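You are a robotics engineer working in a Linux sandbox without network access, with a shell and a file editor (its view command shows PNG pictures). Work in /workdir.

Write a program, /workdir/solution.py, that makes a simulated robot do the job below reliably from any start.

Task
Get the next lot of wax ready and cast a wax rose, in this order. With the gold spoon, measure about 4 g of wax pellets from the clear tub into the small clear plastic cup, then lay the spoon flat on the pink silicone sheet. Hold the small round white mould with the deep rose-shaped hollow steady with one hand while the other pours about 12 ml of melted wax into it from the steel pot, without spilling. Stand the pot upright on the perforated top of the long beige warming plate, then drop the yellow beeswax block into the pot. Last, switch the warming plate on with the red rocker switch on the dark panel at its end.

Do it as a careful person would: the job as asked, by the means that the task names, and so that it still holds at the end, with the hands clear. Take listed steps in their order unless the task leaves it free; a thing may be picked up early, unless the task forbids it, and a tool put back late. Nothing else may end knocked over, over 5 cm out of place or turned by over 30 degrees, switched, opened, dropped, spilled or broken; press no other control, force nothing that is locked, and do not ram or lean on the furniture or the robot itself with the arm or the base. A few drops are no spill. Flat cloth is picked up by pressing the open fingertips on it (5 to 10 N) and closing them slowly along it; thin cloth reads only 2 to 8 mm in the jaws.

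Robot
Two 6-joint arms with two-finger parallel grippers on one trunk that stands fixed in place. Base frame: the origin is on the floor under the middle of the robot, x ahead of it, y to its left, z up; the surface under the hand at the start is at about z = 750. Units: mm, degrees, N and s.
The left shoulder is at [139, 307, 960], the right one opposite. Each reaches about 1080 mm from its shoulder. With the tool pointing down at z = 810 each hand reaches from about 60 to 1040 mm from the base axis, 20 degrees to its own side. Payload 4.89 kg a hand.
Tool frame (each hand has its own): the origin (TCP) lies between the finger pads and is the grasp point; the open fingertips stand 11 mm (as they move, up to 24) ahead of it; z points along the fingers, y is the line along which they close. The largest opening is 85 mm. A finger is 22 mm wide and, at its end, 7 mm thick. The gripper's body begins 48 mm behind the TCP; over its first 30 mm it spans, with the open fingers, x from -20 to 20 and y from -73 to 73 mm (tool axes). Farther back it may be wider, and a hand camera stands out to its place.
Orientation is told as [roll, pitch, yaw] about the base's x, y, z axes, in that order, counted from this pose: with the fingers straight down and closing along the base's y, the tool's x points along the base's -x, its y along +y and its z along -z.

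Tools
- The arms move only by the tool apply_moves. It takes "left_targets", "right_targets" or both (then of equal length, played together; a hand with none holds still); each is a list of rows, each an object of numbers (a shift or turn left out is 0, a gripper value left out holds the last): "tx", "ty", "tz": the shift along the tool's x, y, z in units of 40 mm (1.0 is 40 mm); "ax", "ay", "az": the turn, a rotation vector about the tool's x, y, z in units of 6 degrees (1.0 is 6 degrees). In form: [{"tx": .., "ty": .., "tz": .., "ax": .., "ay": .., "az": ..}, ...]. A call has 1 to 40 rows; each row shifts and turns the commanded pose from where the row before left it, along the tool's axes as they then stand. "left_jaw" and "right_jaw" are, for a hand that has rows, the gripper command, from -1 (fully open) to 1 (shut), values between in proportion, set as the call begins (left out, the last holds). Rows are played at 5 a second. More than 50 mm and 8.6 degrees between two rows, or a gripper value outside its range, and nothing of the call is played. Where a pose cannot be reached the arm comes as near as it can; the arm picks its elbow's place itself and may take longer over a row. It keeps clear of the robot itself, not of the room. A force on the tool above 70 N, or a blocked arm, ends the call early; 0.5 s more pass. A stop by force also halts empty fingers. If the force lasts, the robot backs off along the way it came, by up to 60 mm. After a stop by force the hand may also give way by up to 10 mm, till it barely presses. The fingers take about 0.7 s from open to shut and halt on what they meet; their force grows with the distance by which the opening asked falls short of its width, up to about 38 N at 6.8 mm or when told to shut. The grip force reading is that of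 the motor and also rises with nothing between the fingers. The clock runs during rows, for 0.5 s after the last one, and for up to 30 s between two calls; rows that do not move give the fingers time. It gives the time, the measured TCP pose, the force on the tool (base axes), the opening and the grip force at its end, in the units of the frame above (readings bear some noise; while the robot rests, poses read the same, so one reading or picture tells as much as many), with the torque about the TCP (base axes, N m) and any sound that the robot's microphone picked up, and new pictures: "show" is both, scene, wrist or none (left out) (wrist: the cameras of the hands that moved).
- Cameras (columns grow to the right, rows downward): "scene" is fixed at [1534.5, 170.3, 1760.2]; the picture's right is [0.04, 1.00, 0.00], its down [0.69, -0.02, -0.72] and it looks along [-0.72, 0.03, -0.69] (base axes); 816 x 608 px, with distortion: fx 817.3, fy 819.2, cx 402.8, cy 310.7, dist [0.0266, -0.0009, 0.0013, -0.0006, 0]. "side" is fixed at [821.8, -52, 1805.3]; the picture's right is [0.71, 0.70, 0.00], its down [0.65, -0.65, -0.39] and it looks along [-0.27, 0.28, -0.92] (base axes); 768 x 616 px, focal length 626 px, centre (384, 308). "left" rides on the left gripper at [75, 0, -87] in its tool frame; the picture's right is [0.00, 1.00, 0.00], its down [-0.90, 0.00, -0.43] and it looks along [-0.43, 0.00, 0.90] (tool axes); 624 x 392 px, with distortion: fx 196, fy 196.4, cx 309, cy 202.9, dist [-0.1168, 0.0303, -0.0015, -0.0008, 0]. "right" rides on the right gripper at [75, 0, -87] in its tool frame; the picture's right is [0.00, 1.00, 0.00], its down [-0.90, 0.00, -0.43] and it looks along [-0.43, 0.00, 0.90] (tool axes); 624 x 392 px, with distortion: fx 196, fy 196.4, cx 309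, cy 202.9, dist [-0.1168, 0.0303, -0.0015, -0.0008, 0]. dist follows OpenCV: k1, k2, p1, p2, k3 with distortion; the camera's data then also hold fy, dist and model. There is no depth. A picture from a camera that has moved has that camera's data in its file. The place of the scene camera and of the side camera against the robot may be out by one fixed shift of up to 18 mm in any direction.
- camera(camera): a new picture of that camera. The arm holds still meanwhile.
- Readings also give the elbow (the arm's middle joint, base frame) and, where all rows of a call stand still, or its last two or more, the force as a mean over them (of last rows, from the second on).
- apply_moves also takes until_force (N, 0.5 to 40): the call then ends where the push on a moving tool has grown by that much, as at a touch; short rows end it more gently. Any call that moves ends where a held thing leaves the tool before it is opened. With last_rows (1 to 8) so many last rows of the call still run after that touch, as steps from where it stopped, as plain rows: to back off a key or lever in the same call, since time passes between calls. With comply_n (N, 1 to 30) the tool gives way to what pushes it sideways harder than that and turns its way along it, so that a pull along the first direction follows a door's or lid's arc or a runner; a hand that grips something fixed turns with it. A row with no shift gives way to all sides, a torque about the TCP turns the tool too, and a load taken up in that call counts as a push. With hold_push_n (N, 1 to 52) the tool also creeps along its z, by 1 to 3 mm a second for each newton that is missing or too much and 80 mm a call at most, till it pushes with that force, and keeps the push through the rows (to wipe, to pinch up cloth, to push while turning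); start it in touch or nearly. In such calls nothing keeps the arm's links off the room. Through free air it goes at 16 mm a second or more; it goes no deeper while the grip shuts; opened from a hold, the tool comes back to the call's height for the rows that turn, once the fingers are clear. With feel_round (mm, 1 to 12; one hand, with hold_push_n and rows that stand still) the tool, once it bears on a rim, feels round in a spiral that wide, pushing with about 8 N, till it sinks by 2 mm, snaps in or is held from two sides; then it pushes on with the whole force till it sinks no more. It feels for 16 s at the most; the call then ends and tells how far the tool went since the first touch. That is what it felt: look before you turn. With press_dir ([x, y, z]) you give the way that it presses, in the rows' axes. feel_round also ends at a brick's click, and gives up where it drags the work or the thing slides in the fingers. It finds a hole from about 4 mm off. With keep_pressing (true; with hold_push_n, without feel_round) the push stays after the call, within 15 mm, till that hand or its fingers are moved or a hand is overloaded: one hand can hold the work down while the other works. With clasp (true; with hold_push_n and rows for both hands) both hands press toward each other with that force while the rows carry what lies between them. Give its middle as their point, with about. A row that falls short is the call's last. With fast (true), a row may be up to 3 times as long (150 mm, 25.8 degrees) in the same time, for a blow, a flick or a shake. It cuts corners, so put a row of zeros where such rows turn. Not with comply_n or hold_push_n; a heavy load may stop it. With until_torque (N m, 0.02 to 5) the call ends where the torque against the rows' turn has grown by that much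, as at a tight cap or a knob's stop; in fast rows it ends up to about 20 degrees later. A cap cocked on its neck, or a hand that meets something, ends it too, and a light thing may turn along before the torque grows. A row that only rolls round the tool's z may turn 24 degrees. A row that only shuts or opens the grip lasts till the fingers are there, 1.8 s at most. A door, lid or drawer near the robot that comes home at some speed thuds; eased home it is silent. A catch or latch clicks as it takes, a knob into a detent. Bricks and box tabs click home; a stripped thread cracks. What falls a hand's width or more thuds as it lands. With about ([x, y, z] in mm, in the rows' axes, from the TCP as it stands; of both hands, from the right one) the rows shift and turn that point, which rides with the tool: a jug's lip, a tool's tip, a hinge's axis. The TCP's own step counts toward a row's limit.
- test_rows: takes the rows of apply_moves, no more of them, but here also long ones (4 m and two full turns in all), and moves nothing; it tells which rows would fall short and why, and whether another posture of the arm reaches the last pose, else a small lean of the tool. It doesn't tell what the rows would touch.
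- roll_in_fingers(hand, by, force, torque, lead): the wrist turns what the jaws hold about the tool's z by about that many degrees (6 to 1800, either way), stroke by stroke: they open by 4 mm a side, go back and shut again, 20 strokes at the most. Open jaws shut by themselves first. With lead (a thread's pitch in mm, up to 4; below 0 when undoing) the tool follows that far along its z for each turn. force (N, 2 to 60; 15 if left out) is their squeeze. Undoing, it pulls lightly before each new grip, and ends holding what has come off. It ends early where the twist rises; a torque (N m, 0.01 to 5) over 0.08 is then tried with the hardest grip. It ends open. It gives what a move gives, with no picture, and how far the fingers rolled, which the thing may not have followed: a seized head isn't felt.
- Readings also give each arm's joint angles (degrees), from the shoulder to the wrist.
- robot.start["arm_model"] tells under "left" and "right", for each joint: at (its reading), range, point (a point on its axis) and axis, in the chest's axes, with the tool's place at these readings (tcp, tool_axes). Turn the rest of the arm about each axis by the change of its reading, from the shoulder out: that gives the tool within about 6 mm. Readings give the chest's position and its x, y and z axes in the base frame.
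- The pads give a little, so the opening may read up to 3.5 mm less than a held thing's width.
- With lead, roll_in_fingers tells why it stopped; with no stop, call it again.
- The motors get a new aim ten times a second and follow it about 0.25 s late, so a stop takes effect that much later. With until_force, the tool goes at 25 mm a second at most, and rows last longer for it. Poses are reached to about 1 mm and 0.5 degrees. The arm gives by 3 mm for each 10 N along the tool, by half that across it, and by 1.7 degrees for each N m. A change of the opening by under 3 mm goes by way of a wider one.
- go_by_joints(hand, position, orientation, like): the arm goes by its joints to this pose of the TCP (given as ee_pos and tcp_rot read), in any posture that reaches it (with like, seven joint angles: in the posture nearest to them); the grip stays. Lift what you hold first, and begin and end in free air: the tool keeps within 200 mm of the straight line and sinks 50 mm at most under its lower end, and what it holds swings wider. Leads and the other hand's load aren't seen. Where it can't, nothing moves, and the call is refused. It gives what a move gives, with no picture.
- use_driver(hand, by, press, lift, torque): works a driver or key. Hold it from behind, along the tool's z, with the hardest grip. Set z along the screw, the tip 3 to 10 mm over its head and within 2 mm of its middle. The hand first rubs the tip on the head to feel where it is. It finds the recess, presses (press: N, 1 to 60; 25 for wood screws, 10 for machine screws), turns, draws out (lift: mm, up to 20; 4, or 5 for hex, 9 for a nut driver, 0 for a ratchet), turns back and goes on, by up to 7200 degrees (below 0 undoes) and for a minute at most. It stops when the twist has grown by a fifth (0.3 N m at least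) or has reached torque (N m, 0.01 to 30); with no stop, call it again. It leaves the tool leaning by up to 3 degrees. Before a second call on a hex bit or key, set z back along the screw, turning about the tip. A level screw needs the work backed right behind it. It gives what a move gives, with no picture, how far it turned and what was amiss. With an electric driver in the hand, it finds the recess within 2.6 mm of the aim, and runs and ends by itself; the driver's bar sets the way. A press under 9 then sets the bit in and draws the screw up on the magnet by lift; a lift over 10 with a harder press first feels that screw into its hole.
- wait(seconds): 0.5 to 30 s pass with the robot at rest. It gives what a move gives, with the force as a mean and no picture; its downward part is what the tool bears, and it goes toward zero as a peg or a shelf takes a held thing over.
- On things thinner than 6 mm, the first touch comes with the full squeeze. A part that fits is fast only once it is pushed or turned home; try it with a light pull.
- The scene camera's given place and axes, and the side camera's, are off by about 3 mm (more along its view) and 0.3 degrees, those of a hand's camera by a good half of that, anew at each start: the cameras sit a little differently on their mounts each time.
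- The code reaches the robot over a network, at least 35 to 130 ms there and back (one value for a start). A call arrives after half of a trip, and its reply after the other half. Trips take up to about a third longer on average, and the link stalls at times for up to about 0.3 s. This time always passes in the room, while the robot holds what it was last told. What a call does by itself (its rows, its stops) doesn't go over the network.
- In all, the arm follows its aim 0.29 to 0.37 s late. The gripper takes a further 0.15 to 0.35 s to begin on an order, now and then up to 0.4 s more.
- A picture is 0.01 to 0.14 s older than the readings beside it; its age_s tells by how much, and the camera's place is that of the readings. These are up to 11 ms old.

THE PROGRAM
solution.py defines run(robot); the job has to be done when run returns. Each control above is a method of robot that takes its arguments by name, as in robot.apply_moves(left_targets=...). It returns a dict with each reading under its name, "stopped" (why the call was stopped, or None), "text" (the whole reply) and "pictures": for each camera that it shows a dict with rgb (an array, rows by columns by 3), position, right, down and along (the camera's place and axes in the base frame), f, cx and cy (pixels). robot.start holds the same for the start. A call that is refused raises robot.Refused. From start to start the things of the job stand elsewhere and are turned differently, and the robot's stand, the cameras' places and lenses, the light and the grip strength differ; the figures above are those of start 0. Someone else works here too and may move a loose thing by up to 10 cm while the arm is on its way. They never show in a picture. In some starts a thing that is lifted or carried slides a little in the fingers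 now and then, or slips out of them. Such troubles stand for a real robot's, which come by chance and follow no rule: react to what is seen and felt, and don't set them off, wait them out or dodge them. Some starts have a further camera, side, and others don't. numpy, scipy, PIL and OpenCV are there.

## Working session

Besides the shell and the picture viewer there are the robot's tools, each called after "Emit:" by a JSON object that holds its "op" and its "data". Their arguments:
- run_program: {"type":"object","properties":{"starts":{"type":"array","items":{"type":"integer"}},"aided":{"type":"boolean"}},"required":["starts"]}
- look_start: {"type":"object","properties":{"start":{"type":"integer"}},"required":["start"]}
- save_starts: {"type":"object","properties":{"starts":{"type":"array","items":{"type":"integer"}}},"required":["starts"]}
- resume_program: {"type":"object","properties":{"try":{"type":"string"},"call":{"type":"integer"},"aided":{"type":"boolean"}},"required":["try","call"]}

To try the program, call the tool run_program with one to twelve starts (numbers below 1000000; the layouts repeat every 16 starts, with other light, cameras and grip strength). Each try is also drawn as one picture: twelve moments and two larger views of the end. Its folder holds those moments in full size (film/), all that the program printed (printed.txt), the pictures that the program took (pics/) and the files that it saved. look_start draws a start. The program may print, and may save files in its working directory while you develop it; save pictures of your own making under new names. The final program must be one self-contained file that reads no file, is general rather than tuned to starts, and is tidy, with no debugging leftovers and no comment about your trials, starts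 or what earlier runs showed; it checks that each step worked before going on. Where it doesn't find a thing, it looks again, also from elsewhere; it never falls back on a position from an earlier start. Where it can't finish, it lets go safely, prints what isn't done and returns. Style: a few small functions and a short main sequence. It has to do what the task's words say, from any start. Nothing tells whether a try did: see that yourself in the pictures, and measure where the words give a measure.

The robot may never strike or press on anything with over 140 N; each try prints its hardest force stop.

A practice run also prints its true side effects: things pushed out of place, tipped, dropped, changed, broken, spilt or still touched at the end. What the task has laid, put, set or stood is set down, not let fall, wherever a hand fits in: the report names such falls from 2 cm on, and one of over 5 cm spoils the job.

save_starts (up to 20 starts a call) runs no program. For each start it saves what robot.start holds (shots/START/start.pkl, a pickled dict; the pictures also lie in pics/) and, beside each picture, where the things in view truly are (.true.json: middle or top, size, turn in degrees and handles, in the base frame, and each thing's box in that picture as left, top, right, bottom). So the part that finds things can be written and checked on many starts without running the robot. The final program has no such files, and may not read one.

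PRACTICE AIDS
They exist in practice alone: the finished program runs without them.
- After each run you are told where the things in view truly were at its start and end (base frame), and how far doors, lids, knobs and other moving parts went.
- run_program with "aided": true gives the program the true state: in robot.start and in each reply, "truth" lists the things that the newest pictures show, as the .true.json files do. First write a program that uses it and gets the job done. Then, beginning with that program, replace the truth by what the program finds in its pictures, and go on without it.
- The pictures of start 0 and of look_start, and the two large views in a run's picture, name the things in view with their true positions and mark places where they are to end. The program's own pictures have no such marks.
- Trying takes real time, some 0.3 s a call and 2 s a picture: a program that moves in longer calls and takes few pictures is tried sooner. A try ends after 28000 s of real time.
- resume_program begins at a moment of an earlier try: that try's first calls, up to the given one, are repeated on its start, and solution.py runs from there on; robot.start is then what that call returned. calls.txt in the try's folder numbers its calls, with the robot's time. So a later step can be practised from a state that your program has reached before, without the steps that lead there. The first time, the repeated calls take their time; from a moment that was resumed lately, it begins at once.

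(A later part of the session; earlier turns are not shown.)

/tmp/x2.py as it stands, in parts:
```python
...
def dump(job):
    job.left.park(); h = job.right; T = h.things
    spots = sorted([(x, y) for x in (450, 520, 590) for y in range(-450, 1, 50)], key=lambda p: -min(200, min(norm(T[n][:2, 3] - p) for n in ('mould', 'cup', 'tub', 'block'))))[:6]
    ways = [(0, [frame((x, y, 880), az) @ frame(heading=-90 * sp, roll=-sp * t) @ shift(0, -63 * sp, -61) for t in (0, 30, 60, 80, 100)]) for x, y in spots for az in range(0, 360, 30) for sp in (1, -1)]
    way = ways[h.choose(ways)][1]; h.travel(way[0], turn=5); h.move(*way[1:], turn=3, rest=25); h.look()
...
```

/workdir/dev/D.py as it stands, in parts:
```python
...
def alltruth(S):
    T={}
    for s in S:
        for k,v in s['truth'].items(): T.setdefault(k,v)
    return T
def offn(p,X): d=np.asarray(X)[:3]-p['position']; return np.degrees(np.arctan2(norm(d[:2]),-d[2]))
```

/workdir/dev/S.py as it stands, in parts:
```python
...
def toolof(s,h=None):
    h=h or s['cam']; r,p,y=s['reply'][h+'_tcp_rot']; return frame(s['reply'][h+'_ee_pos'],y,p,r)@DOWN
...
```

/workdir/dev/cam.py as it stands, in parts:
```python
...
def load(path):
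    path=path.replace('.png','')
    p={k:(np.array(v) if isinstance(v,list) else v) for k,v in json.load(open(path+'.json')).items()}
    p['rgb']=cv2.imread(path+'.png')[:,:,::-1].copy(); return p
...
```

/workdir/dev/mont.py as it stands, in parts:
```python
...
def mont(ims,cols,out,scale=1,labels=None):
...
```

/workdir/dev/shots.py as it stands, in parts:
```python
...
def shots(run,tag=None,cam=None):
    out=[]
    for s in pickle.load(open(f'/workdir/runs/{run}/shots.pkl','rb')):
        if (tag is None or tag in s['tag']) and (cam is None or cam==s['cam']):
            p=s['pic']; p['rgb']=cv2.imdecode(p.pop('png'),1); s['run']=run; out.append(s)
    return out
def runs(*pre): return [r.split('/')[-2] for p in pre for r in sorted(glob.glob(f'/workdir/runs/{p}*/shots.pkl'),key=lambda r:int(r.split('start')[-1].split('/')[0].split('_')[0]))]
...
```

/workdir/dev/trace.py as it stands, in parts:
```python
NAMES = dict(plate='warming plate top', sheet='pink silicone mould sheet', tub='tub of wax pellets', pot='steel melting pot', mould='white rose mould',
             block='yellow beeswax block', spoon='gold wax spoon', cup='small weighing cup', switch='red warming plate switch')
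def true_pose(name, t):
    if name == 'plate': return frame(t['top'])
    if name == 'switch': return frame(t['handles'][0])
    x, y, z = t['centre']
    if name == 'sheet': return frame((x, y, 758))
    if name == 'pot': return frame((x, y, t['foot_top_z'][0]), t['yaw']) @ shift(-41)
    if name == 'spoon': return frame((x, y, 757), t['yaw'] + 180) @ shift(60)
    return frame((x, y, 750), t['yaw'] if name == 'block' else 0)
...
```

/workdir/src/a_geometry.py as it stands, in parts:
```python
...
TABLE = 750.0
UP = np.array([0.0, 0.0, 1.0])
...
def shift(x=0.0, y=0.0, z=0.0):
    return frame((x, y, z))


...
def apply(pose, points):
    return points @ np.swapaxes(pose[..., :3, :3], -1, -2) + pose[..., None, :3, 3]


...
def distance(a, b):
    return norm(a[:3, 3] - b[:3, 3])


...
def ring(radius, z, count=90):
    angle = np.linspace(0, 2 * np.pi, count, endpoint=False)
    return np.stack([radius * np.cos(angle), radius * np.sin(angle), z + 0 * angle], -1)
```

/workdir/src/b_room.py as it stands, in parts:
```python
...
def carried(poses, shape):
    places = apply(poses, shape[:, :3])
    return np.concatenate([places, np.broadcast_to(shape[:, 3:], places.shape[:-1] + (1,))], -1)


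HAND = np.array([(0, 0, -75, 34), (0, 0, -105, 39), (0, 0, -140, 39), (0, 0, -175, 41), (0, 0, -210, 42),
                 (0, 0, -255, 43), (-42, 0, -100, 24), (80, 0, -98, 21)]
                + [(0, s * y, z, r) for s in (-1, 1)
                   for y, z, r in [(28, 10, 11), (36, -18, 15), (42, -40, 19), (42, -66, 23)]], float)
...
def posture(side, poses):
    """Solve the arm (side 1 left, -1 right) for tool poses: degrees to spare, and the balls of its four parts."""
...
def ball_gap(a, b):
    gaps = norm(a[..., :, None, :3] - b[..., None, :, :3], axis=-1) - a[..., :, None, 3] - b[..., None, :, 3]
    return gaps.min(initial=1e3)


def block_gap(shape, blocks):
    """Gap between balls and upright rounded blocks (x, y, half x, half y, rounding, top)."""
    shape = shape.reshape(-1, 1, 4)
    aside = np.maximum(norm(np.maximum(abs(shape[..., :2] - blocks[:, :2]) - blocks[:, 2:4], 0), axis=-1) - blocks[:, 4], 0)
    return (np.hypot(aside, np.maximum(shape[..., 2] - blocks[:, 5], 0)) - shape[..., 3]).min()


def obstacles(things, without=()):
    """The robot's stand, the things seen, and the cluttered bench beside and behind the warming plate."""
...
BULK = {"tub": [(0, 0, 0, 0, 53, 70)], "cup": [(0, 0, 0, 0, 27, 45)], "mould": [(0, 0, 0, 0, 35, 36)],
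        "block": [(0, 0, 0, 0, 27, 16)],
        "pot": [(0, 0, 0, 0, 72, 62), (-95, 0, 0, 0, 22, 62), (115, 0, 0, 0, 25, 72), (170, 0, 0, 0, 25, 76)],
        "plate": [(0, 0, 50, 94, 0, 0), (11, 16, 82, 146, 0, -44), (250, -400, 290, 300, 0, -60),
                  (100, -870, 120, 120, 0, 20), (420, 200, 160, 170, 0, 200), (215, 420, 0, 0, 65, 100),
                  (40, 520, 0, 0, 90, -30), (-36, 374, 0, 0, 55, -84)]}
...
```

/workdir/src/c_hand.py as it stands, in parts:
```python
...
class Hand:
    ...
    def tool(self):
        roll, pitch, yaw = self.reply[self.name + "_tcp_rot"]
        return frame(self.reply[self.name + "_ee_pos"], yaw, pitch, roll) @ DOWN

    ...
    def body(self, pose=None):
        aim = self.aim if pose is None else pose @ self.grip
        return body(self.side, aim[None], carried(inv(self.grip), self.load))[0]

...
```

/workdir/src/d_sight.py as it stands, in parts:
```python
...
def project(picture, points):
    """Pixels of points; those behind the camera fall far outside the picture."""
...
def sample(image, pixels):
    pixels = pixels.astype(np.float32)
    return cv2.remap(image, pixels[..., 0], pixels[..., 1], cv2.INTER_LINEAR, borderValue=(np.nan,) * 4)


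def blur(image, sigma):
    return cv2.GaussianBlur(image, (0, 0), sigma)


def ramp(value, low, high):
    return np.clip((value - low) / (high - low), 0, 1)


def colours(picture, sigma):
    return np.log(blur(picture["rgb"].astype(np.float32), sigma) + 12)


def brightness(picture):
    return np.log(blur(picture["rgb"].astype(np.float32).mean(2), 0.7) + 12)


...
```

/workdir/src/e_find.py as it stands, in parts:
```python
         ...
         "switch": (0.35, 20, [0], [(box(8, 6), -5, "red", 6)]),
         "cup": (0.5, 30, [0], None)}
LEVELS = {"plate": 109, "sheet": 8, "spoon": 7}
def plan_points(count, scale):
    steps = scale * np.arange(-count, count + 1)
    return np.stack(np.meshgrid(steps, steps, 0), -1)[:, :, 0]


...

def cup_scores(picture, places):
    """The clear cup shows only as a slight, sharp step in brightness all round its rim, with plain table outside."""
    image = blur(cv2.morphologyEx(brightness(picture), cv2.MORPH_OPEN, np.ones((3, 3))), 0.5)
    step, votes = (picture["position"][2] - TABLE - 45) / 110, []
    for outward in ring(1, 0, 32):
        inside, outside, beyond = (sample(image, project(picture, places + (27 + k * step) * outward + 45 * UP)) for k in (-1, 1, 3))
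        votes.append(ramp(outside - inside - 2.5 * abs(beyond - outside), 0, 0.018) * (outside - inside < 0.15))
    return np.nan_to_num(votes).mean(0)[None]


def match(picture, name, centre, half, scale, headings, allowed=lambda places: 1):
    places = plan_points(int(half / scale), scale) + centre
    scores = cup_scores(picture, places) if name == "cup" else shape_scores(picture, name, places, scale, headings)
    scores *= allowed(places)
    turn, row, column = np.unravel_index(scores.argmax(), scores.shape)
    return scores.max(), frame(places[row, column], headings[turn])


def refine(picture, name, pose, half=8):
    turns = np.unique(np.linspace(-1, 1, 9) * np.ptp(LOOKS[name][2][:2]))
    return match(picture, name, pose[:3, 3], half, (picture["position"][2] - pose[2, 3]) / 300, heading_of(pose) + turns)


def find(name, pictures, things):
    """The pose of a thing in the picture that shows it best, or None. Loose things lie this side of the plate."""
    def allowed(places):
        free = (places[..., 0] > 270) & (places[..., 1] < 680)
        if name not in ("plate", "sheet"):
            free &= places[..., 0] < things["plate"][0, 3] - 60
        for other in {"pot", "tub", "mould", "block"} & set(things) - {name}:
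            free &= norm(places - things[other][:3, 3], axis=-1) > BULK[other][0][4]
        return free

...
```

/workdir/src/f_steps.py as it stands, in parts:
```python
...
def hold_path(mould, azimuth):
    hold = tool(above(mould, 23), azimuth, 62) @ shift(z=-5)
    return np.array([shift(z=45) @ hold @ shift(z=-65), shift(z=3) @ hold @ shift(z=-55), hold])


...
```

View /tmp/v.png

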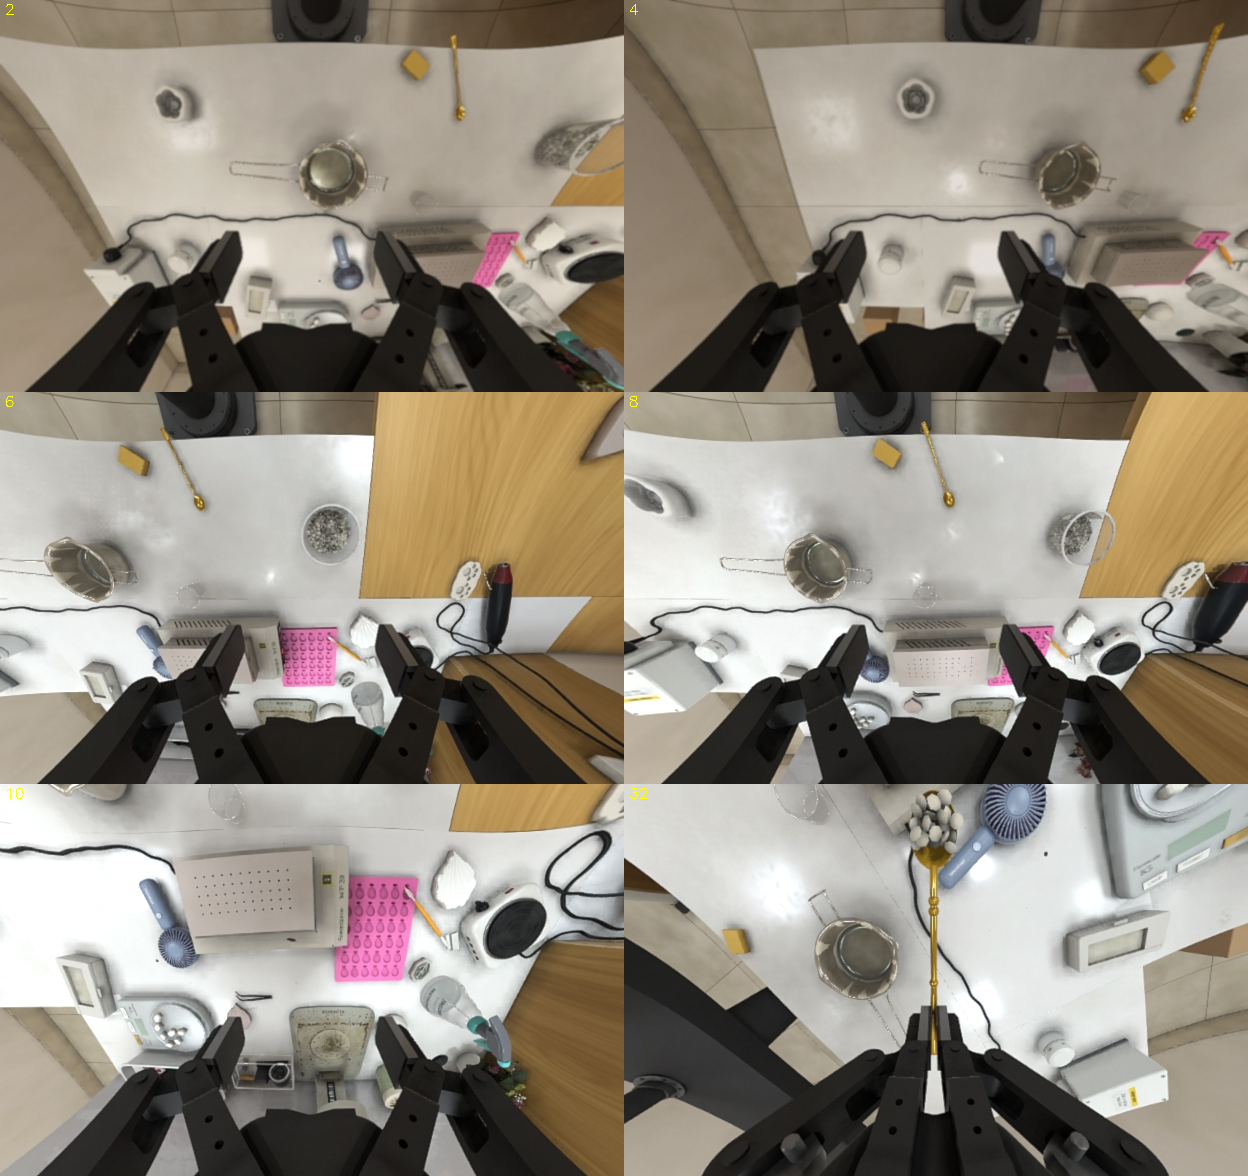

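```bash
cd /workdir; cat > /tmp/a.py <<'E'
import sys,re; sys.path.insert(0,'/workdir')
from dev.D import *
ims=[];lab=[]
for d,ks in [('015_start68',[1,2,3]),('015_start50',[0,2,3,5]),('015_start58',[0,3]),('015_start49',[0,2]),('015_start62',[0,2]),('015_start55',[0]),('015_start67',[0])]:
  S=shots(d); T=alltruth(S)
  C=true_pose('cup',T[NAMES['cup']])
  c=[s for s in S if 'tip_into_cup/approach/locate' in s['tag'] and s['pic']['position'][2]<970]
  for s in [c[k] for k in ks]:
    p=s['pic']; u,v=project(p,apply(C,np.array([[0,0,45.]])))[0].astype(int)
    g=bgr(s)[max(v-52,0):v+52,u-52:u+52].astype(float); m=np.median(g); ims.append(np.clip((g-m)*3+128,0,255).astype(np.uint8)); lab.append(d[-2:]+' %.2f'%match(s['pic'],'cup',C[:3,3],10,1,[0])[0])
mont(ims,5,'/tmp/v.png',2.4,lab)
E
python /tmp/a.py && echo ok
```

```text
ok
```

View /tmp/v.png

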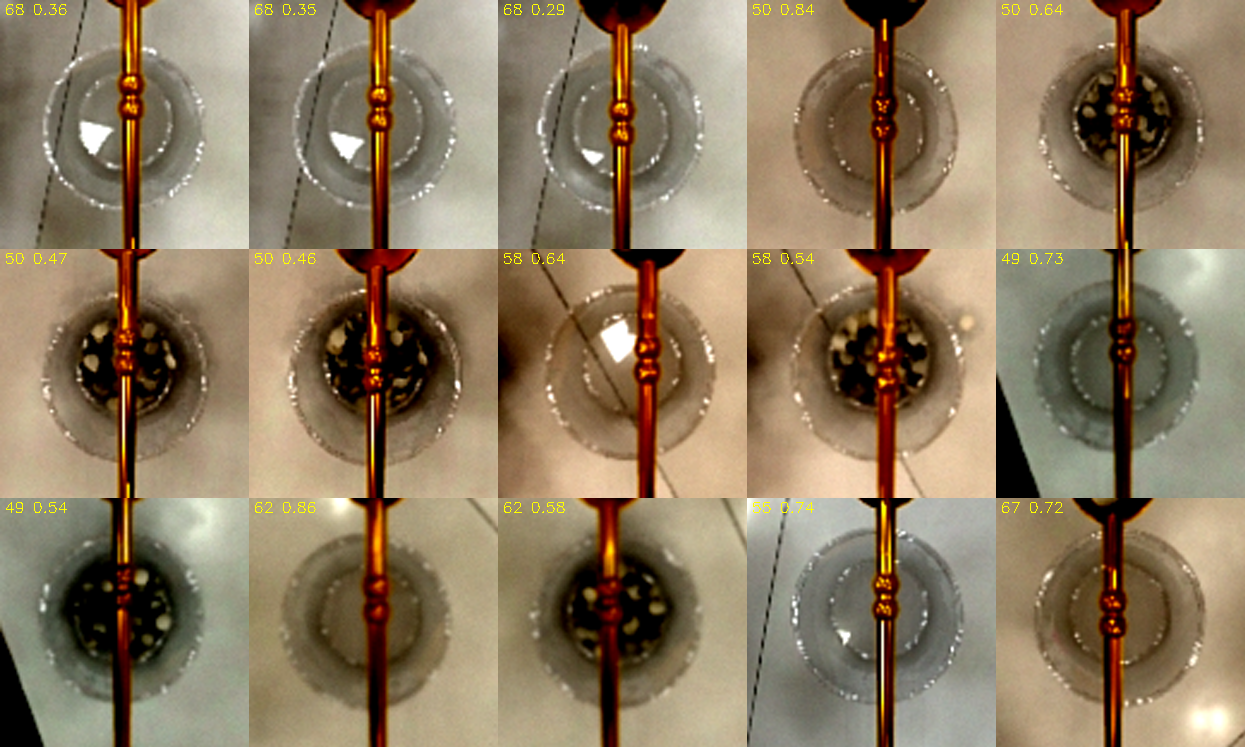

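```bash
cd /workdir; ls runs | cut -c1-3 | uniq -c | tr '\n' ' '; ls shots | wc -l; cat > /tmp/mk.py <<'E'
import sys,re; sys.path.insert(0,'/workdir')
from dev.D import *
out=[]
for d in runs('0'):
  try: S=shots(d)
  except Exception as e: continue
  T=alltruth(S)
  if NAMES['cup'] not in T or NAMES['plate'] not in T: continue
  things={n:true_pose(n,T[NAMES[n]]) for n in ('plate','tub','pot','mould','block') if NAMES[n] in T}
  G={}
  for s in S:
    t=s['truth'].get(NAMES['cup'])
    C=true_pose('cup',t or T[NAMES['cup']]); p=s['pic']
    kind='survey' if 'survey' in s['tag'] else 'close' if 'tip_into_cup/approach/locate' in s['tag'] or 'measure_pellets/locate' in s['tag'] else None
    if kind: out.append(dict(run=d,n=s['n'],kind=kind,pic=p,C=C,things=things,off=offn(p,C[:3,3]),h=p['position'][2]-750))
print(len(out),len({o['run'] for o in out}),sum(o['kind']=='close' for o in out))
pickle.dump(out,open('/tmp/cups.pkl','wb'))
E
python /tmp/mk.py
```

```text
      1 002       1 003       1 004       1 005       1 006       2 007      12 009       6 010      12 011       4 012      12 013      10 014      12 015 27
496 56 214
```

```bash
cd /workdir; cat > /tmp/cupev.py <<'E'
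import sys,re; sys.path.insert(0,'/workdir')
from dev.D import *
import dev.S as M
DATA=pickle.load(open('/tmp/cups.pkl','rb'))
def evaluate(fn,name,sub=1,show=0):
    R=[]
    for o in DATA[::sub]:
        p,C,th=o['pic'],o['C'],o['things']; h=o['h']
        if o['kind']=='survey' and o['off']>32 and o['n']%4: continue
        pl=plan_points(int(.8*170),h/170)+np.array([*p['position'][:2],750])
        ok=(pl[...,0]>270)&(pl[...,1]<680)&(pl[...,0]<th['plate'][0,3]-60)
        for k in set(th)-{'plate'}: ok&=norm(pl-th[k][:3,3],axis=-1)>BULK[k][0][4]
        sc=fn(p,pl)[0]*ok; near=norm(pl-C[:3,3],axis=-1)<14
        i=np.unravel_index((sc*~near).argmax(),sc.shape); f=fn(p,plan_points(3,h/300)+pl[i]).max() if (sc*~near).max()>0 else 0
        q=plan_points(int(8/(h/300)),h/300)+C[:3,3]; t=fn(p,q)[0]; j=np.unravel_index(t.argmax(),t.shape)
        R.append((o['run'],o['n'],o['kind'],o['off'],h,t.max(),f,norm(q[j]-C[:3,3]),pl[i][:2]))
    for lab,sel in [('close',lambda r:r[4]<260 and r[3]<20),('mid',lambda r:260<=r[4]<380 and r[3]<30),('survey',lambda r:r[4]>=380 and r[3]<30)]:
        t=np.array([r[5] for r in R if sel(r)]); e=np.array([r[7] for r in R if sel(r)]); print(name,lab,len(t),'true',np.round(np.percentile(t,[0,2,10,50]),2).tolist(),'err',np.percentile(e,[50,90,100]),end=' ')
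        f=np.array([r[6] for r in R if sel(r[:3]+(0,)+r[4:])]); print('false',np.round(np.percentile(f,[50,90,98,100]),2).tolist(),'wrong',sum(r[6]>r[5] for r in R if sel(r)))
    if show:
        for r in sorted(R,key=lambda r:-r[6])[:show]: print('F',r[0],r[1],'%.2f'%r[6],r[8])
        for r in sorted([r for r in R if r[3]<30],key=lambda r:r[5])[:show]: print('T',r[0],r[1],'off %.0f h %.0f %.2f'%(r[3],r[4],r[5]))
    return R
E
cat > /tmp/a.py <<'E'
exec(open('/tmp/cupev.py').read())
def v2(k1=0.018,g=(0.01,0.04),tang=1.0,w=1.0,pen=2.5):
  def fn(picture, places):
    if 'cache' not in picture:
        light = brightness(picture); plain = cv2.morphologyEx(light, cv2.MORPH_OPEN, np.ones((3, 3)))
        picture['cache']=(blur(plain,0.5), blur(light-plain,tang))
    image,glints=picture['cache']
    step, votes = (picture["position"][2] - TABLE - 45) / 110, []
    for outward in ring(1, 0, 32):
        px=[project(picture, places + (27 + k * step) * outward + 45 * UP) for k in (-1,-0.2, 1, 3)]
        inside, outside, beyond = (sample(image, px[k]) for k in (0,2,3))
        rough=pen * abs(beyond - outside)
        gl=sample(glints,px[1])-sample(glints,px[2])-sample(glints,px[3])*0
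        votes.append(ramp(outside - inside + w*gl - rough, 0, k1) * (abs(outside - inside) < 0.15))
    return np.nan_to_num(votes).mean(0)[None]
  return fn
import time; t=time.time()
if sys.argv[1]=='0': evaluate(cup_scores,'old',2,5)
else: evaluate(v2(w=float(sys.argv[1])),'v2',2,5)
print(time.time()-t)
E
python /tmp/a.py 0 > /tmp/o1 & python /tmp/a.py 2 > /tmp/o2; wait; cat /tmp/o1 /tmp/o2
```

```text
old close 103 true [0.28, 0.29, 0.34, 0.65] err [2.4 4.5 6.7] false [0.33, 0.4, 0.44, 0.47] wrong 7
old mid 7 true [0.28, 0.28, 0.28, 0.5] err [3.5 4.5 4.9] false [0.4, 0.45, 0.46, 0.46] wrong 3
old survey 41 true [0.22, 0.26, 0.33, 0.7] err [3.1 7.5 8.2] false [0.52, 0.62, 0.67, 0.69] wrong 10
F 011_start13 4 0.69 [715.3  -8.6]
F 013_start34 8 0.67 [336.4 311.5]
F 014_start12 4 0.66 [716.7  -3.7]
F 013_start12 4 0.65 [716.3  -3.5]
F 010_start0 2 0.65 [478.8 254.3]
T 011_start10 10 off 26 h 414 0.22
T 011_start12 10 off 24 h 418 0.27
T 015_start68 45 off 1 h 202 0.28
T 015_start68 132 off 18 h 348 0.28
T 013_start39 10 off 29 h 417 0.28
124.90686130523682
v2 close 103 true [0.3, 0.32, 0.37, 0.71] err [2.4 3.5 7.2] false [0.33, 0.4, 0.43, 0.45] wrong 3
v2 mid 7 true [0.29, 0.29, 0.3, 0.53] err [3.3 4.2 4.9] false [0.4, 0.45, 0.46, 0.46] wrong 3
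v2 survey 41 true [0.22, 0.27, 0.34, 0.72] err [2.8 7.5 8.2] false [0.5, 0.61, 0.65, 0.67] wrong 10
F 013_start34 8 0.67 [336.4 311.5]
F 013_start41 8 0.67 [639.  126.5]
F 010_start0 2 0.64 [478.8 254.3]
F 011_start13 4 0.64 [715.3  -6.2]
F 011_start10 6 0.64 [584.2 428.5]
T 011_start10 10 off 26 h 414 0.22
T 011_start12 10 off 24 h 418 0.28
T 013_start39 10 off 29 h 417 0.28
T 015_start68 103 off 18 h 348 0.29
T 015_start68 49 off 1 h 202 0.30
166.77093052864075
```

```bash
cd /workdir; cat > /tmp/a.py <<'E'
exec(open('/tmp/cupev.py').read())
def crop(o,X,r=60):
    p=o['pic']; P=plan_points(r*2,.5)+[X[0],X[1],795]; g=np.nan_to_num(sample(p['rgb'][:,:,::-1].astype(np.float32),project(p,P))); m=np.median(g); return np.clip((g-m)*3+128,0,255).astype(np.uint8)
D={(o['run'],o['n']):o for o in DATA}; ims=[];lab=[]
for r,n,X in [('011_start13',4,(715.3,-8.6)),('013_start34',8,(336.4,311.5)),('010_start0',2,(478.8,254.3)),('013_start41',8,(639,126.5)),('011_start10',6,(584.2,428.5))]:
    ims.append(crop(D[r,n],X)); lab.append('F'+r[-2:])
for r,n in [('011_start10',10),('011_start12',10),('015_start68',132),('013_start39',10),('015_start68',8)]:
    ims.append(crop(D[r,n],D[r,n]['C'][:2,3])); lab.append('T'+r[-2:])
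for o in [o for o in DATA if o['kind']=='survey' and o['off']<25][::5][:10]:
    ims.append(crop(o,o['C'][:2,3])); lab.append('t'+o['run'][-2:])
mont(ims,5,'/tmp/v.png',1,lab)
E
python /tmp/a.py && echo ok
```

```text
ok
```

View /tmp/v.png

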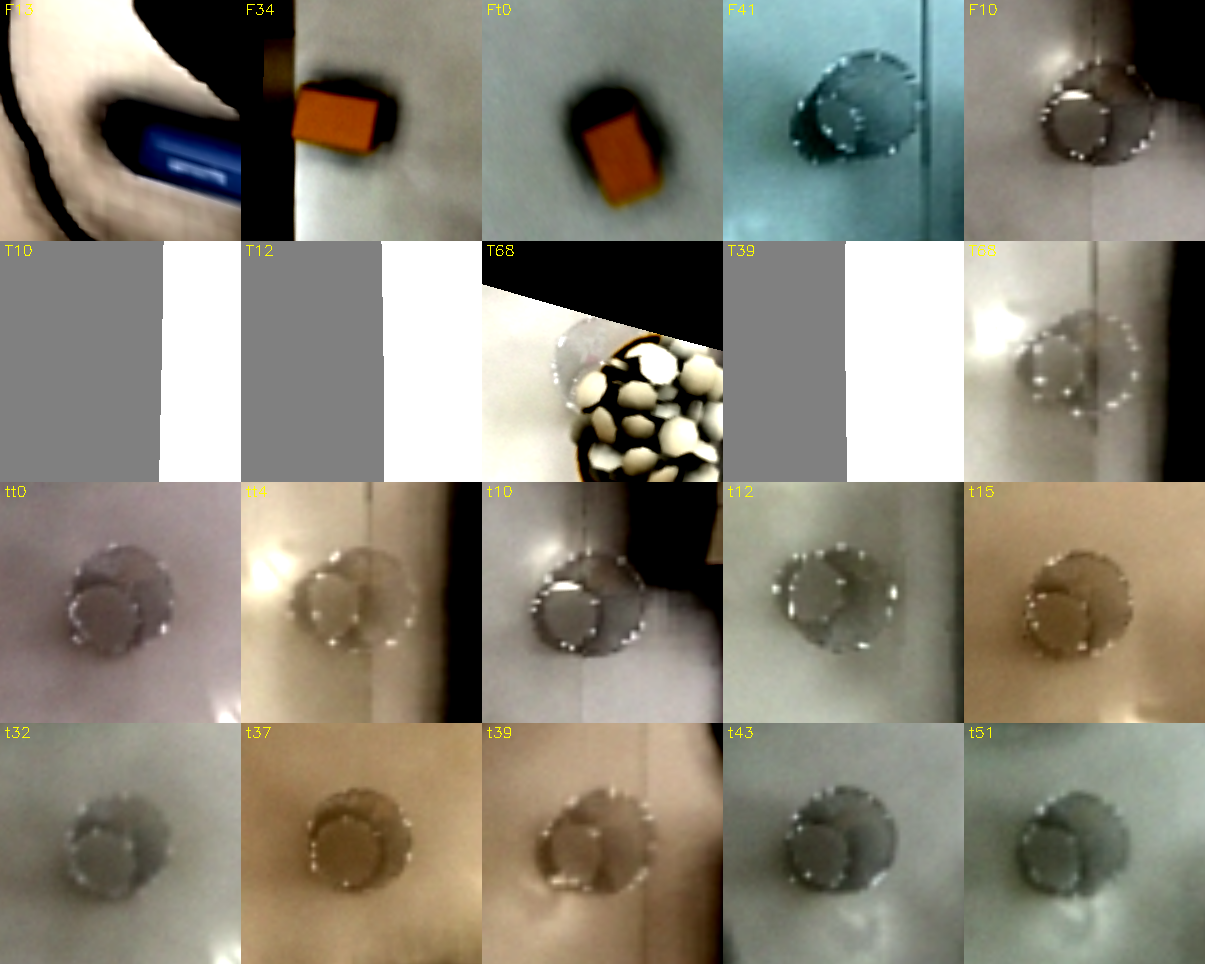

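```bash
cd /workdir; python - <<'E'
s=open('/tmp/cupev.py').read()
s=s.replace("near=norm(pl-C[:3,3],axis=-1)<14","near=norm(pl-C[:3,3],axis=-1)<25")
s=s.replace("R.append((o['run'],o['n'],o['kind'],o['off'],","v=project(p,apply(C,ring(30,45,8)))[:,1]\n        R.append((o['run'],o['n'],o['kind'],o['off'] if v.min()>0 and v.max()<260 and (o['kind']=='survey' or o['off']<14) else 99,")
open('/tmp/cupev.py','w').write(s)
E
cat > /tmp/a.py <<'E'
exec(open('/tmp/cupev.py').read())
def v2(lo=0.004,hi=0.015,dil=3):
  def fn(picture, places):
    if 'cache' not in picture:
        light = brightness(picture); plain = cv2.morphologyEx(light, cv2.MORPH_OPEN, np.ones((3, 3)))
        step=(picture["position"][2] - TABLE - 45) / picture['f']
        c=colours(picture,0.7); c=c-c.mean(2,keepdims=True); c=c-np.median(c[:240].reshape(-1,3),0)
        chroma=blur(ramp(norm(c,axis=2),.1,.25).astype(np.float32),12/step)
        picture['cache']=(blur(plain,0.5), blur(cv2.dilate(light-plain,np.ones((dil,dil))),0.8),chroma)
    image,glints,chroma=picture['cache']
    step, votes = (picture["position"][2] - TABLE - 45) / 110, []
    for outward in ring(1, 0, 32):
        px=[project(picture, places + (27 + k * step) * outward + 45 * UP) for k in (-1,-0.2, 1, 3,-2.6)]
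        inside, outside, beyond = (sample(image, px[k]) for k in (0,2,3))
        gl=sample(glints,px[1])-1.5*np.maximum(sample(glints,px[3]),0)-.5*sample(glints,px[4])
        votes.append(np.maximum(ramp(outside - inside - 2.5 * abs(beyond - outside), 0, 0.018),ramp(gl-abs(beyond-outside)*.5,lo,hi)) * (abs(outside - inside) < 0.15))
    return np.nan_to_num(np.nan_to_num(votes).mean(0)*ramp(sample(chroma,project(picture,places+15*UP)),.5,.25))[None]
  return fn
evaluate(v2(*eval(sys.argv[1])),sys.argv[1],2,4)
E
python /tmp/a.py 0.004,0.015,1 > /tmp/o1 & python /tmp/a.py 0.008,0.025,3 > /tmp/o2; wait; cat /tmp/o1 /tmp/o2
```

```text
0.004,0.015,1 close 103 true [0.35, 0.38, 0.42, 0.68] err [2.4 4.  6.7] false [0.35, 0.42, 0.45, 0.47] wrong 0
0.004,0.015,1 mid 4 true [0.09, 0.09, 0.09, 0.16] err [4.3 9.  9.8] false [0.39, 0.45, 0.46, 0.46] wrong 4
0.004,0.015,1 survey 36 true [0.36, 0.45, 0.56, 0.73] err [2.9 7.5 8.2] false [0.5, 0.59, 0.65, 0.69] wrong 2
F 011_start13 4 0.69 [715.3  -8.6]
F 014_start12 4 0.66 [716.7  -3.7]
F 010_start0 2 0.65 [478.8 254.3]
F 013_start12 4 0.65 [716.3  -3.5]
T 015_start50 114 off 1 h 347 0.09
T 015_start50 72 off 0 h 347 0.10
T 013_start32 44 off 1 h 348 0.21
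T 013_start39 93 off 0 h 348 0.21
0.008,0.025,3 close 103 true [0.37, 0.43, 0.47, 0.71] err [2.1 3.8 6.7] false [0.34, 0.42, 0.44, 0.47] wrong 0
0.008,0.025,3 mid 4 true [0.1, 0.1, 0.1, 0.16] err [4.3 9.  9.8] false [0.41, 0.45, 0.46, 0.46] wrong 4
0.008,0.025,3 survey 36 true [0.43, 0.47, 0.61, 0.76] err [2.  5.3 8.2] false [0.5, 0.59, 0.65, 0.69] wrong 1
F 011_start13 4 0.69 [715.3  -8.6]
F 014_start12 4 0.66 [716.7  -3.7]
F 013_start12 4 0.65 [716.3  -3.5]
F 010_start0 2 0.65 [478.8 254.3]
T 015_start50 72 off 0 h 347 0.10
T 015_start50 114 off 1 h 347 0.10
T 013_start32 44 off 1 h 348 0.21
T 013_start39 93 off 0 h 348 0.23
```

```bash
cd /workdir; cat > /tmp/a.py <<'E'
exec(open('/tmp/cupev.py').read())
def v2(lo=0.004,hi=0.015,dil=3,deepr=20,dk=.15,k1=.018,sm=0.5):
  def fn(picture, places):
    if 'cache' not in picture:
        light = brightness(picture); plain = cv2.morphologyEx(light, cv2.MORPH_OPEN, np.ones((3, 3)))
        picture['cache']=(blur(plain,sm), blur(cv2.dilate(light-plain,np.ones((dil,dil))),0.8))
    image,glints=picture['cache']
    step, votes = (picture["position"][2] - TABLE - 45) / 110, []
    for outward in ring(1, 0, 32):
        px=[project(picture, places + r * outward + 45 * UP) for r in (27-step,26.7,27+step,27+3*step,deepr)]
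        inside, outside, beyond,deep = (sample(image, px[k]) for k in (0,2,3,4))
        gl=sample(glints,px[1])-1.5*sample(glints,px[3])
        votes.append(np.maximum(ramp(outside - inside - 2 * abs(beyond - outside)-.5*abs(inside-deep)*0, 0, k1),ramp(gl-abs(beyond-outside)*.5,lo,hi)) * (np.maximum(abs(outside - inside),abs(outside-deep)) < dk))
    return np.nan_to_num(votes).mean(0)[None]
  return fn
evaluate(v2(*eval(sys.argv[1])),sys.argv[1],2,4)
E
python /tmp/a.py 0.003,0.012,3,20,.15,.015 > /tmp/o1 & python /tmp/a.py 0.006,0.015,3,18,.2,.012 > /tmp/o2; wait; cat /tmp/o1 /tmp/o2
```

```text
0.003,0.012,3,20,.15,.015 close 103 true [0.35, 0.4, 0.45, 0.65] err [2.1 3.4 6.7] false [0.33, 0.38, 0.4, 0.46] wrong 1
0.003,0.012,3,20,.15,.015 mid 4 true [0.32, 0.32, 0.33, 0.36] err [4.5 5.5 5.8] false [0.42, 0.46, 0.48, 0.48] wrong 2
0.003,0.012,3,20,.15,.015 survey 36 true [0.53, 0.53, 0.73, 0.81] err [3.  6.  8.1] false [0.53, 0.61, 0.65, 0.68] wrong 1
F 015_start55 8 0.68 [716.5 550.9]
F 015_start62 2 0.68 [497.2 179.3]
F 015_start56 4 0.64 [ 761.5 -368.7]
F 013_start12 8 0.64 [427.5 381.8]
T 015_start50 72 off 0 h 347 0.32
T 015_start55 76 off 1 h 208 0.35
T 015_start50 114 off 1 h 347 0.36
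T 013_start39 93 off 0 h 348 0.37
0.006,0.015,3,18,.2,.012 close 103 true [0.36, 0.37, 0.46, 0.62] err [2.1 3.4 4.9] false [0.36, 0.42, 0.45, 0.49] wrong 2
0.006,0.015,3,18,.2,.012 mid 4 true [0.4, 0.4, 0.41, 0.43] err [4.8 7.8 9. ] false [0.46, 0.49, 0.49, 0.49] wrong 0
0.006,0.015,3,18,.2,.012 survey 36 true [0.53, 0.56, 0.71, 0.81] err [2.9 5.4 8.1] false [0.56, 0.65, 0.71, 0.72] wrong 1
F 015_start62 2 0.72 [497.2 179.3]
F 015_start55 8 0.72 [716.5 550.9]
F 015_start56 4 0.71 [ 761.5 -368.7]
F 014_start46 4 0.71 [637.1  55. ]
T 015_start55 76 off 1 h 208 0.36
T 013_start32 88 off 2 h 212 0.37
T 013_start43 76 off 0 h 210 0.37
T 015_start49 63 off 3 h 203 0.38
```

```bash
cd /workdir; cat > /tmp/a.py <<'E'
exec(open('/tmp/cupev.py').read())
CL=[o for o in DATA if o['h']<260 and o['off']<14]
rng=np.random.default_rng(0)
def prof(o,c):
    p=o['pic']; light=brightness(p); plain=cv2.morphologyEx(light,cv2.MORPH_OPEN,np.ones((3,3))); R=np.arange(14,40,1.)
    px=project(p,c+R[:,None,None]*ring(1,0,64)[None]+45*UP); a=sample(plain,px); g=sample(light-plain,px)
    return np.nanmedian(a-a[15],1),np.nanmean(g,1)
np.set_printoptions(precision=0)
for o in [o for o in CL if (o['run'],o['n']) in [('015_start55',76),('015_start68',37),('013_start32',88),('013_start43',76),('015_start49',63)]]+CL[:40:10]:
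    p=o['pic']; sc,P=match(p,'cup',o['C'][:3,3],6,.5,[0]); a,g=prof(o,P[:3,3]); print(o['run'][-2:],'%.2f'%sc,(a*1000).astype(int)); print('       ',(g*1000).astype(int))
E
python /tmp/a.py
```

```text
32 0.57 [-285 -252 -245 -234 -208 -173 -146 -126 -115 -101  -81  -56  -32  -15   -5    0    3    6    9   11   11   13   12   13   14   15]
        [11 15  5  1  0  0  1  1  0  1  2  3  2  1  0  0  0  0  0  0  0  0  0  0  0  0]
43 0.65 [-317 -295 -277 -261 -227 -195 -160 -141 -127 -115 -109  -92  -54  -27  -11    0    6    9   12   16   19   20   21   21   22   24]
        [10 10 12  3  2  4  2  1  1  2  5  3  3  2  0  0  0  0  1  1  1  1  1  1  1  1]
49 0.58 [-280 -278 -269 -248 -210 -185 -161 -134 -109 -100  -89  -62  -35  -19   -9    0    4    7   10   11   11   10    9    9    8    8]
        [12  7  3  2  1  0  1  1  1  1  1  3  3  2  1  1  1  1  1  0  0  1  0  0  0  0]
55 0.72 [-274 -259 -253 -259 -240 -202 -162 -140 -126 -120  -98  -85  -56  -32  -10    0    4    6    7    8    8    8    8    8    8    8]
        [19 20 20  7  5  2  1  2  4  4  3  7 10  9  3  2  2  2  2  2  3  2  2  2  2  2]
68 0.36 [-77 -70 -74 -70 -80 -80 -71 -54 -33  -9   1   2  -2  -2   0   0   0  -1   0  -1   0  -1   0  -1   2   7]
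        [ 6  9  9  7  4  1  0  1  6 16 14 12  7  4  5  2  0  0  0  0  1  1  0  1  3  3]
t0 0.80 [-159 -151 -138 -127 -123 -119 -111 -103  -92  -83  -78  -75  -48  -17   -2    0    2    3    4    6    9   12   13   14   14   17]
        [2 1 2 5 2 0 1 2 2 3 5 8 4 4 2 2 2 1 1 1 0 0 0 0 0 1]
t2 0.66 [-243 -223 -207 -184 -160 -127 -110  -99  -89  -69  -58  -45  -22  -12   -3    0    0    1    2    3    3    4    3    5    4    4]
        [14 11  9  2  1  0  0  1  2  5  9  5  7  4  2  3  3  2  2  2  2  2  2  2  2  3]
12 0.56 [-155 -161 -151 -147 -138 -118 -103  -95  -84  -67  -56  -49  -30  -10   -2    0    0    0    0    0    0    0    1    1    2    2]
        [19 13  9  8  9 10  6  4  6  9 10 12 10 11 11  5  0  0  1  1  1  1  3  4  5  4]
32 0.49 [-214 -210 -186 -177 -146 -121 -106  -93  -81  -62  -42  -38  -24  -11   -4    0    2    2    2    1    1    1    1    2    2    2]
        [7 3 3 1 1 1 1 1 1 3 4 2 2 2 2 2 2 2 1 1 1 1 1 1 0 0]
```

```bash
cd /workdir; python - <<'E'
s=open('src/e_find.py').read()
a=s.index('def cup_scores'); b=s.index('def match(')
s=s[:a]+'''def cup_scores(picture, places):
    """The clear cup shows only as glints or a slight, sharp step in brightness round its rim, with plain table outside."""
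    light = brightness(picture)
    matt = cv2.morphologyEx(light, cv2.MORPH_OPEN, np.ones((3, 3)))
    image = np.dstack([blur(matt, 0.5), blur(cv2.dilate(light - matt, np.ones((3, 3))), 0.8)])
    step, votes = (picture["position"][2] - TABLE - 45) / 110, []
    for outward in ring(1, 0, 32):
        wall, inside, rim, outside, beyond = (sample(image, project(picture, places + radius * outward + 45 * UP)).T
                                              for radius in (20, 27 - step, 26.7, 27 + step, 27 + 3 * step))
        uneven, clear = abs(beyond[0] - outside[0]), (abs(outside[0] - inside[0]) < 0.15) & (abs(outside[0] - wall[0] - 0.08) < 0.16)
        votes.append(clear * np.maximum(ramp(outside[0] - inside[0] - 2 * uneven, 0, 0.015),
                                        ramp(rim[1] - 1.5 * beyond[1] - uneven / 2, 0.003, 0.012)))
    return np.nan_to_num(votes).mean(0).T[None]


'''+s[b:]
open('src/e_find.py','w').write(s)
E
cat > /tmp/a.py <<'E'
exec(open('/tmp/cupev.py').read())
if sys.argv[1]=='g': evaluate(cup_scores,'new',2,4)
else:
  rng=np.random.default_rng(0); F=[]; T=[]
  for o in [o for o in DATA if o['h']<260 and o['off']<14]:
    T.append(refine(o['pic'],'cup',o['C'])[0])
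    for k in range(4):
        a=rng.uniform(0,6.3); r=rng.uniform(22,70); F.append((r,refine(o['pic'],'cup',o['C']@shift(r*np.cos(a),r*np.sin(a)))[0]))
  F=np.array(F); print(len(T),np.round(np.percentile(T,[0,2,10,50]),2).tolist(),np.round(np.percentile(F[:,1],[50,90,99,100]),2).tolist())
E
python /tmp/a.py g > /tmp/o1 & python /tmp/a.py l > /tmp/o2; wait; cat /tmp/o1 /tmp/o2
```

```text
new close 103 true [0.58, 0.59, 0.66, 0.79] err [1.9 3.  4.2] false [0.38, 0.42, 0.45, 0.47] wrong 0
new mid 4 true [0.69, 0.69, 0.7, 0.74] err [3.  3.6 3.7] false [0.44, 0.47, 0.5, 0.5] wrong 0
new survey 36 true [0.54, 0.56, 0.73, 0.82] err [3.  5.  7.5] false [0.59, 0.66, 0.71, 0.72] wrong 1
F 013_start12 4 0.72 [716.3  -3.5]
F 014_start12 4 0.71 [716.7  -3.7]
F 011_start17 8 0.71 [452.3 415.6]
F 011_start13 4 0.70 [715.3  -6.2]
T 011_start4 8 off 24 h 418 0.54
T 015_start57 8 off 29 h 416 0.57
T 015_start62 63 off 3 h 198 0.58
T 015_start68 49 off 1 h 202 0.59
175 [0.58, 0.61, 0.67, 0.81] [0.15, 0.26, 0.34, 0.43]
```

```bash
cd /workdir; sed -i 's/things\["plate"\]\[0, 3\] - 60/things["plate"][0, 3] - 75/; s/"cup": (0.5, 30/"cup": (0.52, 30/' src/e_find.py; cat > /tmp/a.py <<'E'
exec(open('/tmp/cupev.py').read())
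R=sorted({o['run'] for o in DATA})[int(sys.argv[1])::2]
for r in R:
    O=[o for o in DATA if o['run']==r and o['kind']=='survey'][:5]
    P=find('cup',[o['pic'] for o in O],O[0]['things']); e=None if P is None else distance(P,O[0]['C'])
    print(r[-2:], e and round(e), P[:2,3] if e and e>10 else '', O[0]['things']['plate'][0,3] if e and e>10 else '',end='; ')
E
python /tmp/a.py 0 > /tmp/o1 & python /tmp/a.py 1 > /tmp/o2; wait; cat /tmp/o1 /tmp/o2; echo; grep -n -E "FAILED|hold_mould|withdraw" runs/015_start53/log.txt | cut -c1-250 | head -20
```

```text
t0 2  ; 14 4  ; t3 2  ; 10 4  ; 12 8  ; 15 1  ; 18 5  ; t5 2  ; t7 3  ; 11 3  ; t4 5  ; 12 7  ; 33 4  ; 35 1  ; 38 2  ; 40 4  ; 42 3  ; 12 4  ; 35 2  ; 38 3  ; 42 3  ; 46 2  ; 48 3  ; 50 3  ; 55 2  ; 57 2  ; 59 2  ; 67 4  ; t1 4  ; t2 5  ; t9 0  ; 11 1  ; 13 2  ; 17 1  ; t4 4  ; t6 4  ; t8 3  ; 17 1  ; t6 5  ; 32 1  ; 34 5  ; 37 2  ; 39 0  ; 41 5  ; 43 1  ; 32 4  ; 37 1  ; 39 2  ; 43 1  ; 51 4  ; 49 3  ; 53 2  ; 56 1  ; 58 5  ; 62 2  ; 68 1  ; 
153:109 266.4 attempt/works/cast_rose/hold_mould/travel l 40 [497.5, -330.7, 832.1] [-0.3, 19.6, 29.7] F [-0.3, 0.0, -2.6] w 35.7 17.8 
154:110 271.9 attempt/works/cast_rose/hold_mould/travel r 21 [319.2, -208.9, 850.2] [0.4, 62.0, 135.4] F [0.6, -0.2, 0.2] w 84.9 0.0 
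155:111 272.8 attempt/works/cast_rose/hold_mould/locate/search/look r 1 [319.4, -209.0, 850.2] [0.4, 61.9, 135.3] F [-0.2, -0.1, -0.5] w 84.9 0.1 
157:112 274.5 attempt/works/cast_rose/hold_mould r 4 [327.8, -213.7, 804.7] [0.4, 62.0, 135.3] F [-0.1, 0.2, 0.2] w 84.9 0.0 
158:113 276.9 attempt/works/cast_rose/hold_mould r 6 [352.0, -238.1, 783.3] [0.4, 61.9, 135.3] F [0.6, -0.3, 0.4] w 84.9 0.2 
159:>> FAILED the right hand did not get there (out of reach)
160:114 278.6 attempt/works/withdraw r 5 [352.0, -238.0, 783.4] [0.4, 61.9, 135.3] F [-0.6, 0.2, -0.5] w 84.9 0.2 
161:115 280.9 attempt/works/withdraw r 8 [311.7, -197.9, 862.5] [0.4, 62.0, 135.3] F [0.3, -0.3, -0.3] w 84.9 0.0 
162:116 282.5 attempt/works/withdraw l 4 [497.9, -331.7, 863.2] [-0.3, 19.6, 29.7] F [0.3, 0.6, -2.0] w 35.7 17.9 
166:>> FAILED the right hand has no clear way
167:119 286.7 attempt/works/withdraw r 5 [311.9, -197.9, 863.1] [0.4, 61.9, 135.3] F [-0.3, 0.0, -0.4] w 84.9 0.1 
168:120 288.8 attempt/works/withdraw r 7 [271.3, -156.5, 933.3] [0.4, 61.9, 135.4] F [-0.1, 0.8, -0.4] w 84.9 0.1 
169:121 290.3 attempt/works/withdraw l 4 [496.8, -330.5, 893.4] [-0.3, 19.6, 29.7] F [-0.4, 0.4, -2.0] w 35.7 17.9 
173:>> FAILED the right hand has no clear way
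174:124 294.6 attempt/works/withdraw r 5 [271.6, -156.4, 933.3] [0.4, 61.9, 135.3] F [0.0, -0.1, -0.3] w 84.9 0.0 
175:125 296.1 attempt/works/withdraw r 7 [248.5, -134.5, 960.4] [0.4, 61.9, 135.3] F [0.6, -0.4, -0.8] w 84.9 0.0 
176:>> FAILED the right hand did not get there (out of reach)
177:126 297.6 attempt/works/withdraw l 4 [497.7, -330.1, 923.6] [-0.3, 19.6, 29.7] F [0.0, 0.3, -2.1] w 35.7 17.6 
181:>> FAILED the right hand has no clear way
182:129 301.7 attempt/works/withdraw l 4 [496.3, -329.7, 953.4] [-0.3, 19.6, 29.7] F [0.2, 0.4, -2.2] w 35.7 17.6 
```

```bash
cd /workdir; sed -n 150,160p runs/015_start53/log.txt | cut -c1-330; sed -n 109,115p runs/015_start53/calls.txt | cut -c1-300; cat > /tmp/a.py <<'E'
import sys,re; sys.path.insert(0,'/workdir')
from dev.D import *
S=shots('015_start53'); s=[s for s in S if s['n']==111][0]
print({k:v for k,v in s['reply'].items() if 'joint' in k or 'elbow' in k}); print({k:v[:3,3] for k,v in s['things'].items()})
m=s['things']['mould']; H=hold_path(m,135); print(H[:,:3,3])
for P in [H[0],H[1],tool((352,-238,783),135,62),H[2]]:
    spare,(w,f,u,sh)=posture(-1,P[None]); hand=carried(P[None],HAND)
    L=body(1,toolof(s,'left')[None])[0]
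    print('spare %.0f'%spare,'hand-f %.0f hand-u %.0f hand-sh %.0f w-u %.0f w-sh %.0f f-sh %.0f'%(ball_gap(hand,f),ball_gap(hand,u),ball_gap(hand,sh),ball_gap(w,u),ball_gap(w,sh),ball_gap(f,sh)),'stand %.0f'%block_gap(body(-1,P[None]),obstacles({})),'left %.0f'%ball_gap(body(-1,P[None])[0],L), 'wrist',w[0,:,:3].tolist()[0])
E
python /tmp/a.py
```

```text
107 255.2 attempt/works/cast_rose/take_pot/pot_seated/look l 1 [501.1, -119.6, 835.3] [0.1, 21.7, -90.2] F [-0.2, 0.1, -2.1] w 35.7 18.3 
>> pot_seated True [74.73, -0.26, 38.98] [0.36, 2.35, 0.29]
108 256.2 attempt/works/cast_rose/take_pot l 1 [501.4, -118.1, 837.6] [-0.1, 19.7, -90.2] F [0.0, 0.2, -2.0] w 35.7 17.2 
109 266.4 attempt/works/cast_rose/hold_mould/travel l 40 [497.5, -330.7, 832.1] [-0.3, 19.6, 29.7] F [-0.3, 0.0, -2.6] w 35.7 17.8 
110 271.9 attempt/works/cast_rose/hold_mould/travel r 21 [319.2, -208.9, 850.2] [0.4, 62.0, 135.4] F [0.6, -0.2, 0.2] w 84.9 0.0 
111 272.8 attempt/works/cast_rose/hold_mould/locate/search/look r 1 [319.4, -209.0, 850.2] [0.4, 61.9, 135.3] F [-0.2, -0.1, -0.5] w 84.9 0.1 
>> find_close mould [364.23, -250.16, 750.0] 3 moved 3.0 err [0.23, 0.84]
112 274.5 attempt/works/cast_rose/hold_mould r 4 [327.8, -213.7, 804.7] [0.4, 62.0, 135.3] F [-0.1, 0.2, 0.2] w 84.9 0.0 
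113 276.9 attempt/works/cast_rose/hold_mould r 6 [352.0, -238.1, 783.3] [0.4, 61.9, 135.3] F [0.6, -0.3, 0.4] w 84.9 0.2 
>> FAILED the right hand did not get there (out of reach)
114 278.6 attempt/works/withdraw r 5 [352.0, -238.0, 783.4] [0.4, 61.9, 135.3] F [-0.6, 0.2, -0.5] w 84.9 0.2 
109 266.4 s apply_moves
110 271.9 s apply_moves
111 272.8 s apply_moves
112 274.5 s apply_moves
113 276.9 s apply_moves
114 278.6 s apply_moves
115 280.9 s apply_moves
{'left_joint angles': [45.6, 63.1, 0.0, 39.2, 97.5, 71.0, 74.6], 'left_elbow': [320.3, 143.6, 1152.3], 'right_joint angles': [52.6, 19.0, 0.0, 143.4, 148.3, 151.0, -74.2], 'right_elbow': [136.7, -303.6, 1363.0]}
{'plate': array([775.1, 248.3, 859. ]), 'sheet': array([848. , 475.8, 758. ]), 'tub': array([554.4, 307.8, 750. ]), 'mould': array([ 364. , -252.9,  750. ]), 'block': array([366.8, 109.5, 750. ]), 'cup': array([506.1, 185.6, 750. ]), 'spoon': array([788.7, 474.3, 765. ])}
[[ 320.3 -209.2  850.9]
 [ 326.5 -215.4  804.2]
 [ 360.9 -249.8  775.3]]
spare 17 hand-f -4 hand-u 226 hand-sh 197 w-u 111 w-sh 103 f-sh 120 stand -35 left 104 wrist [169.20980546635283, -58.112354485960736, 964.4751275891979]
spare 17 hand-f 5 hand-u 214 hand-sh 194 w-u 106 w-sh 95 f-sh 115 stand -35 left 143 wrist [175.4531877697817, -64.3557367893896, 917.780411961339]
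spare 16 hand-f 6 hand-u 190 hand-sh 197 w-u 101 w-sh 82 f-sh 103 stand -35 left 98 wrist [200.91014825702158, -86.91014825702155, 896.6121181941855]
spare 16 hand-f 7 hand-u 178 hand-sh 192 w-u 100 w-sh 78 f-sh 92 stand -35 left 69 wrist [209.79179043864045, -98.69433945824832, 888.959476008115]
```

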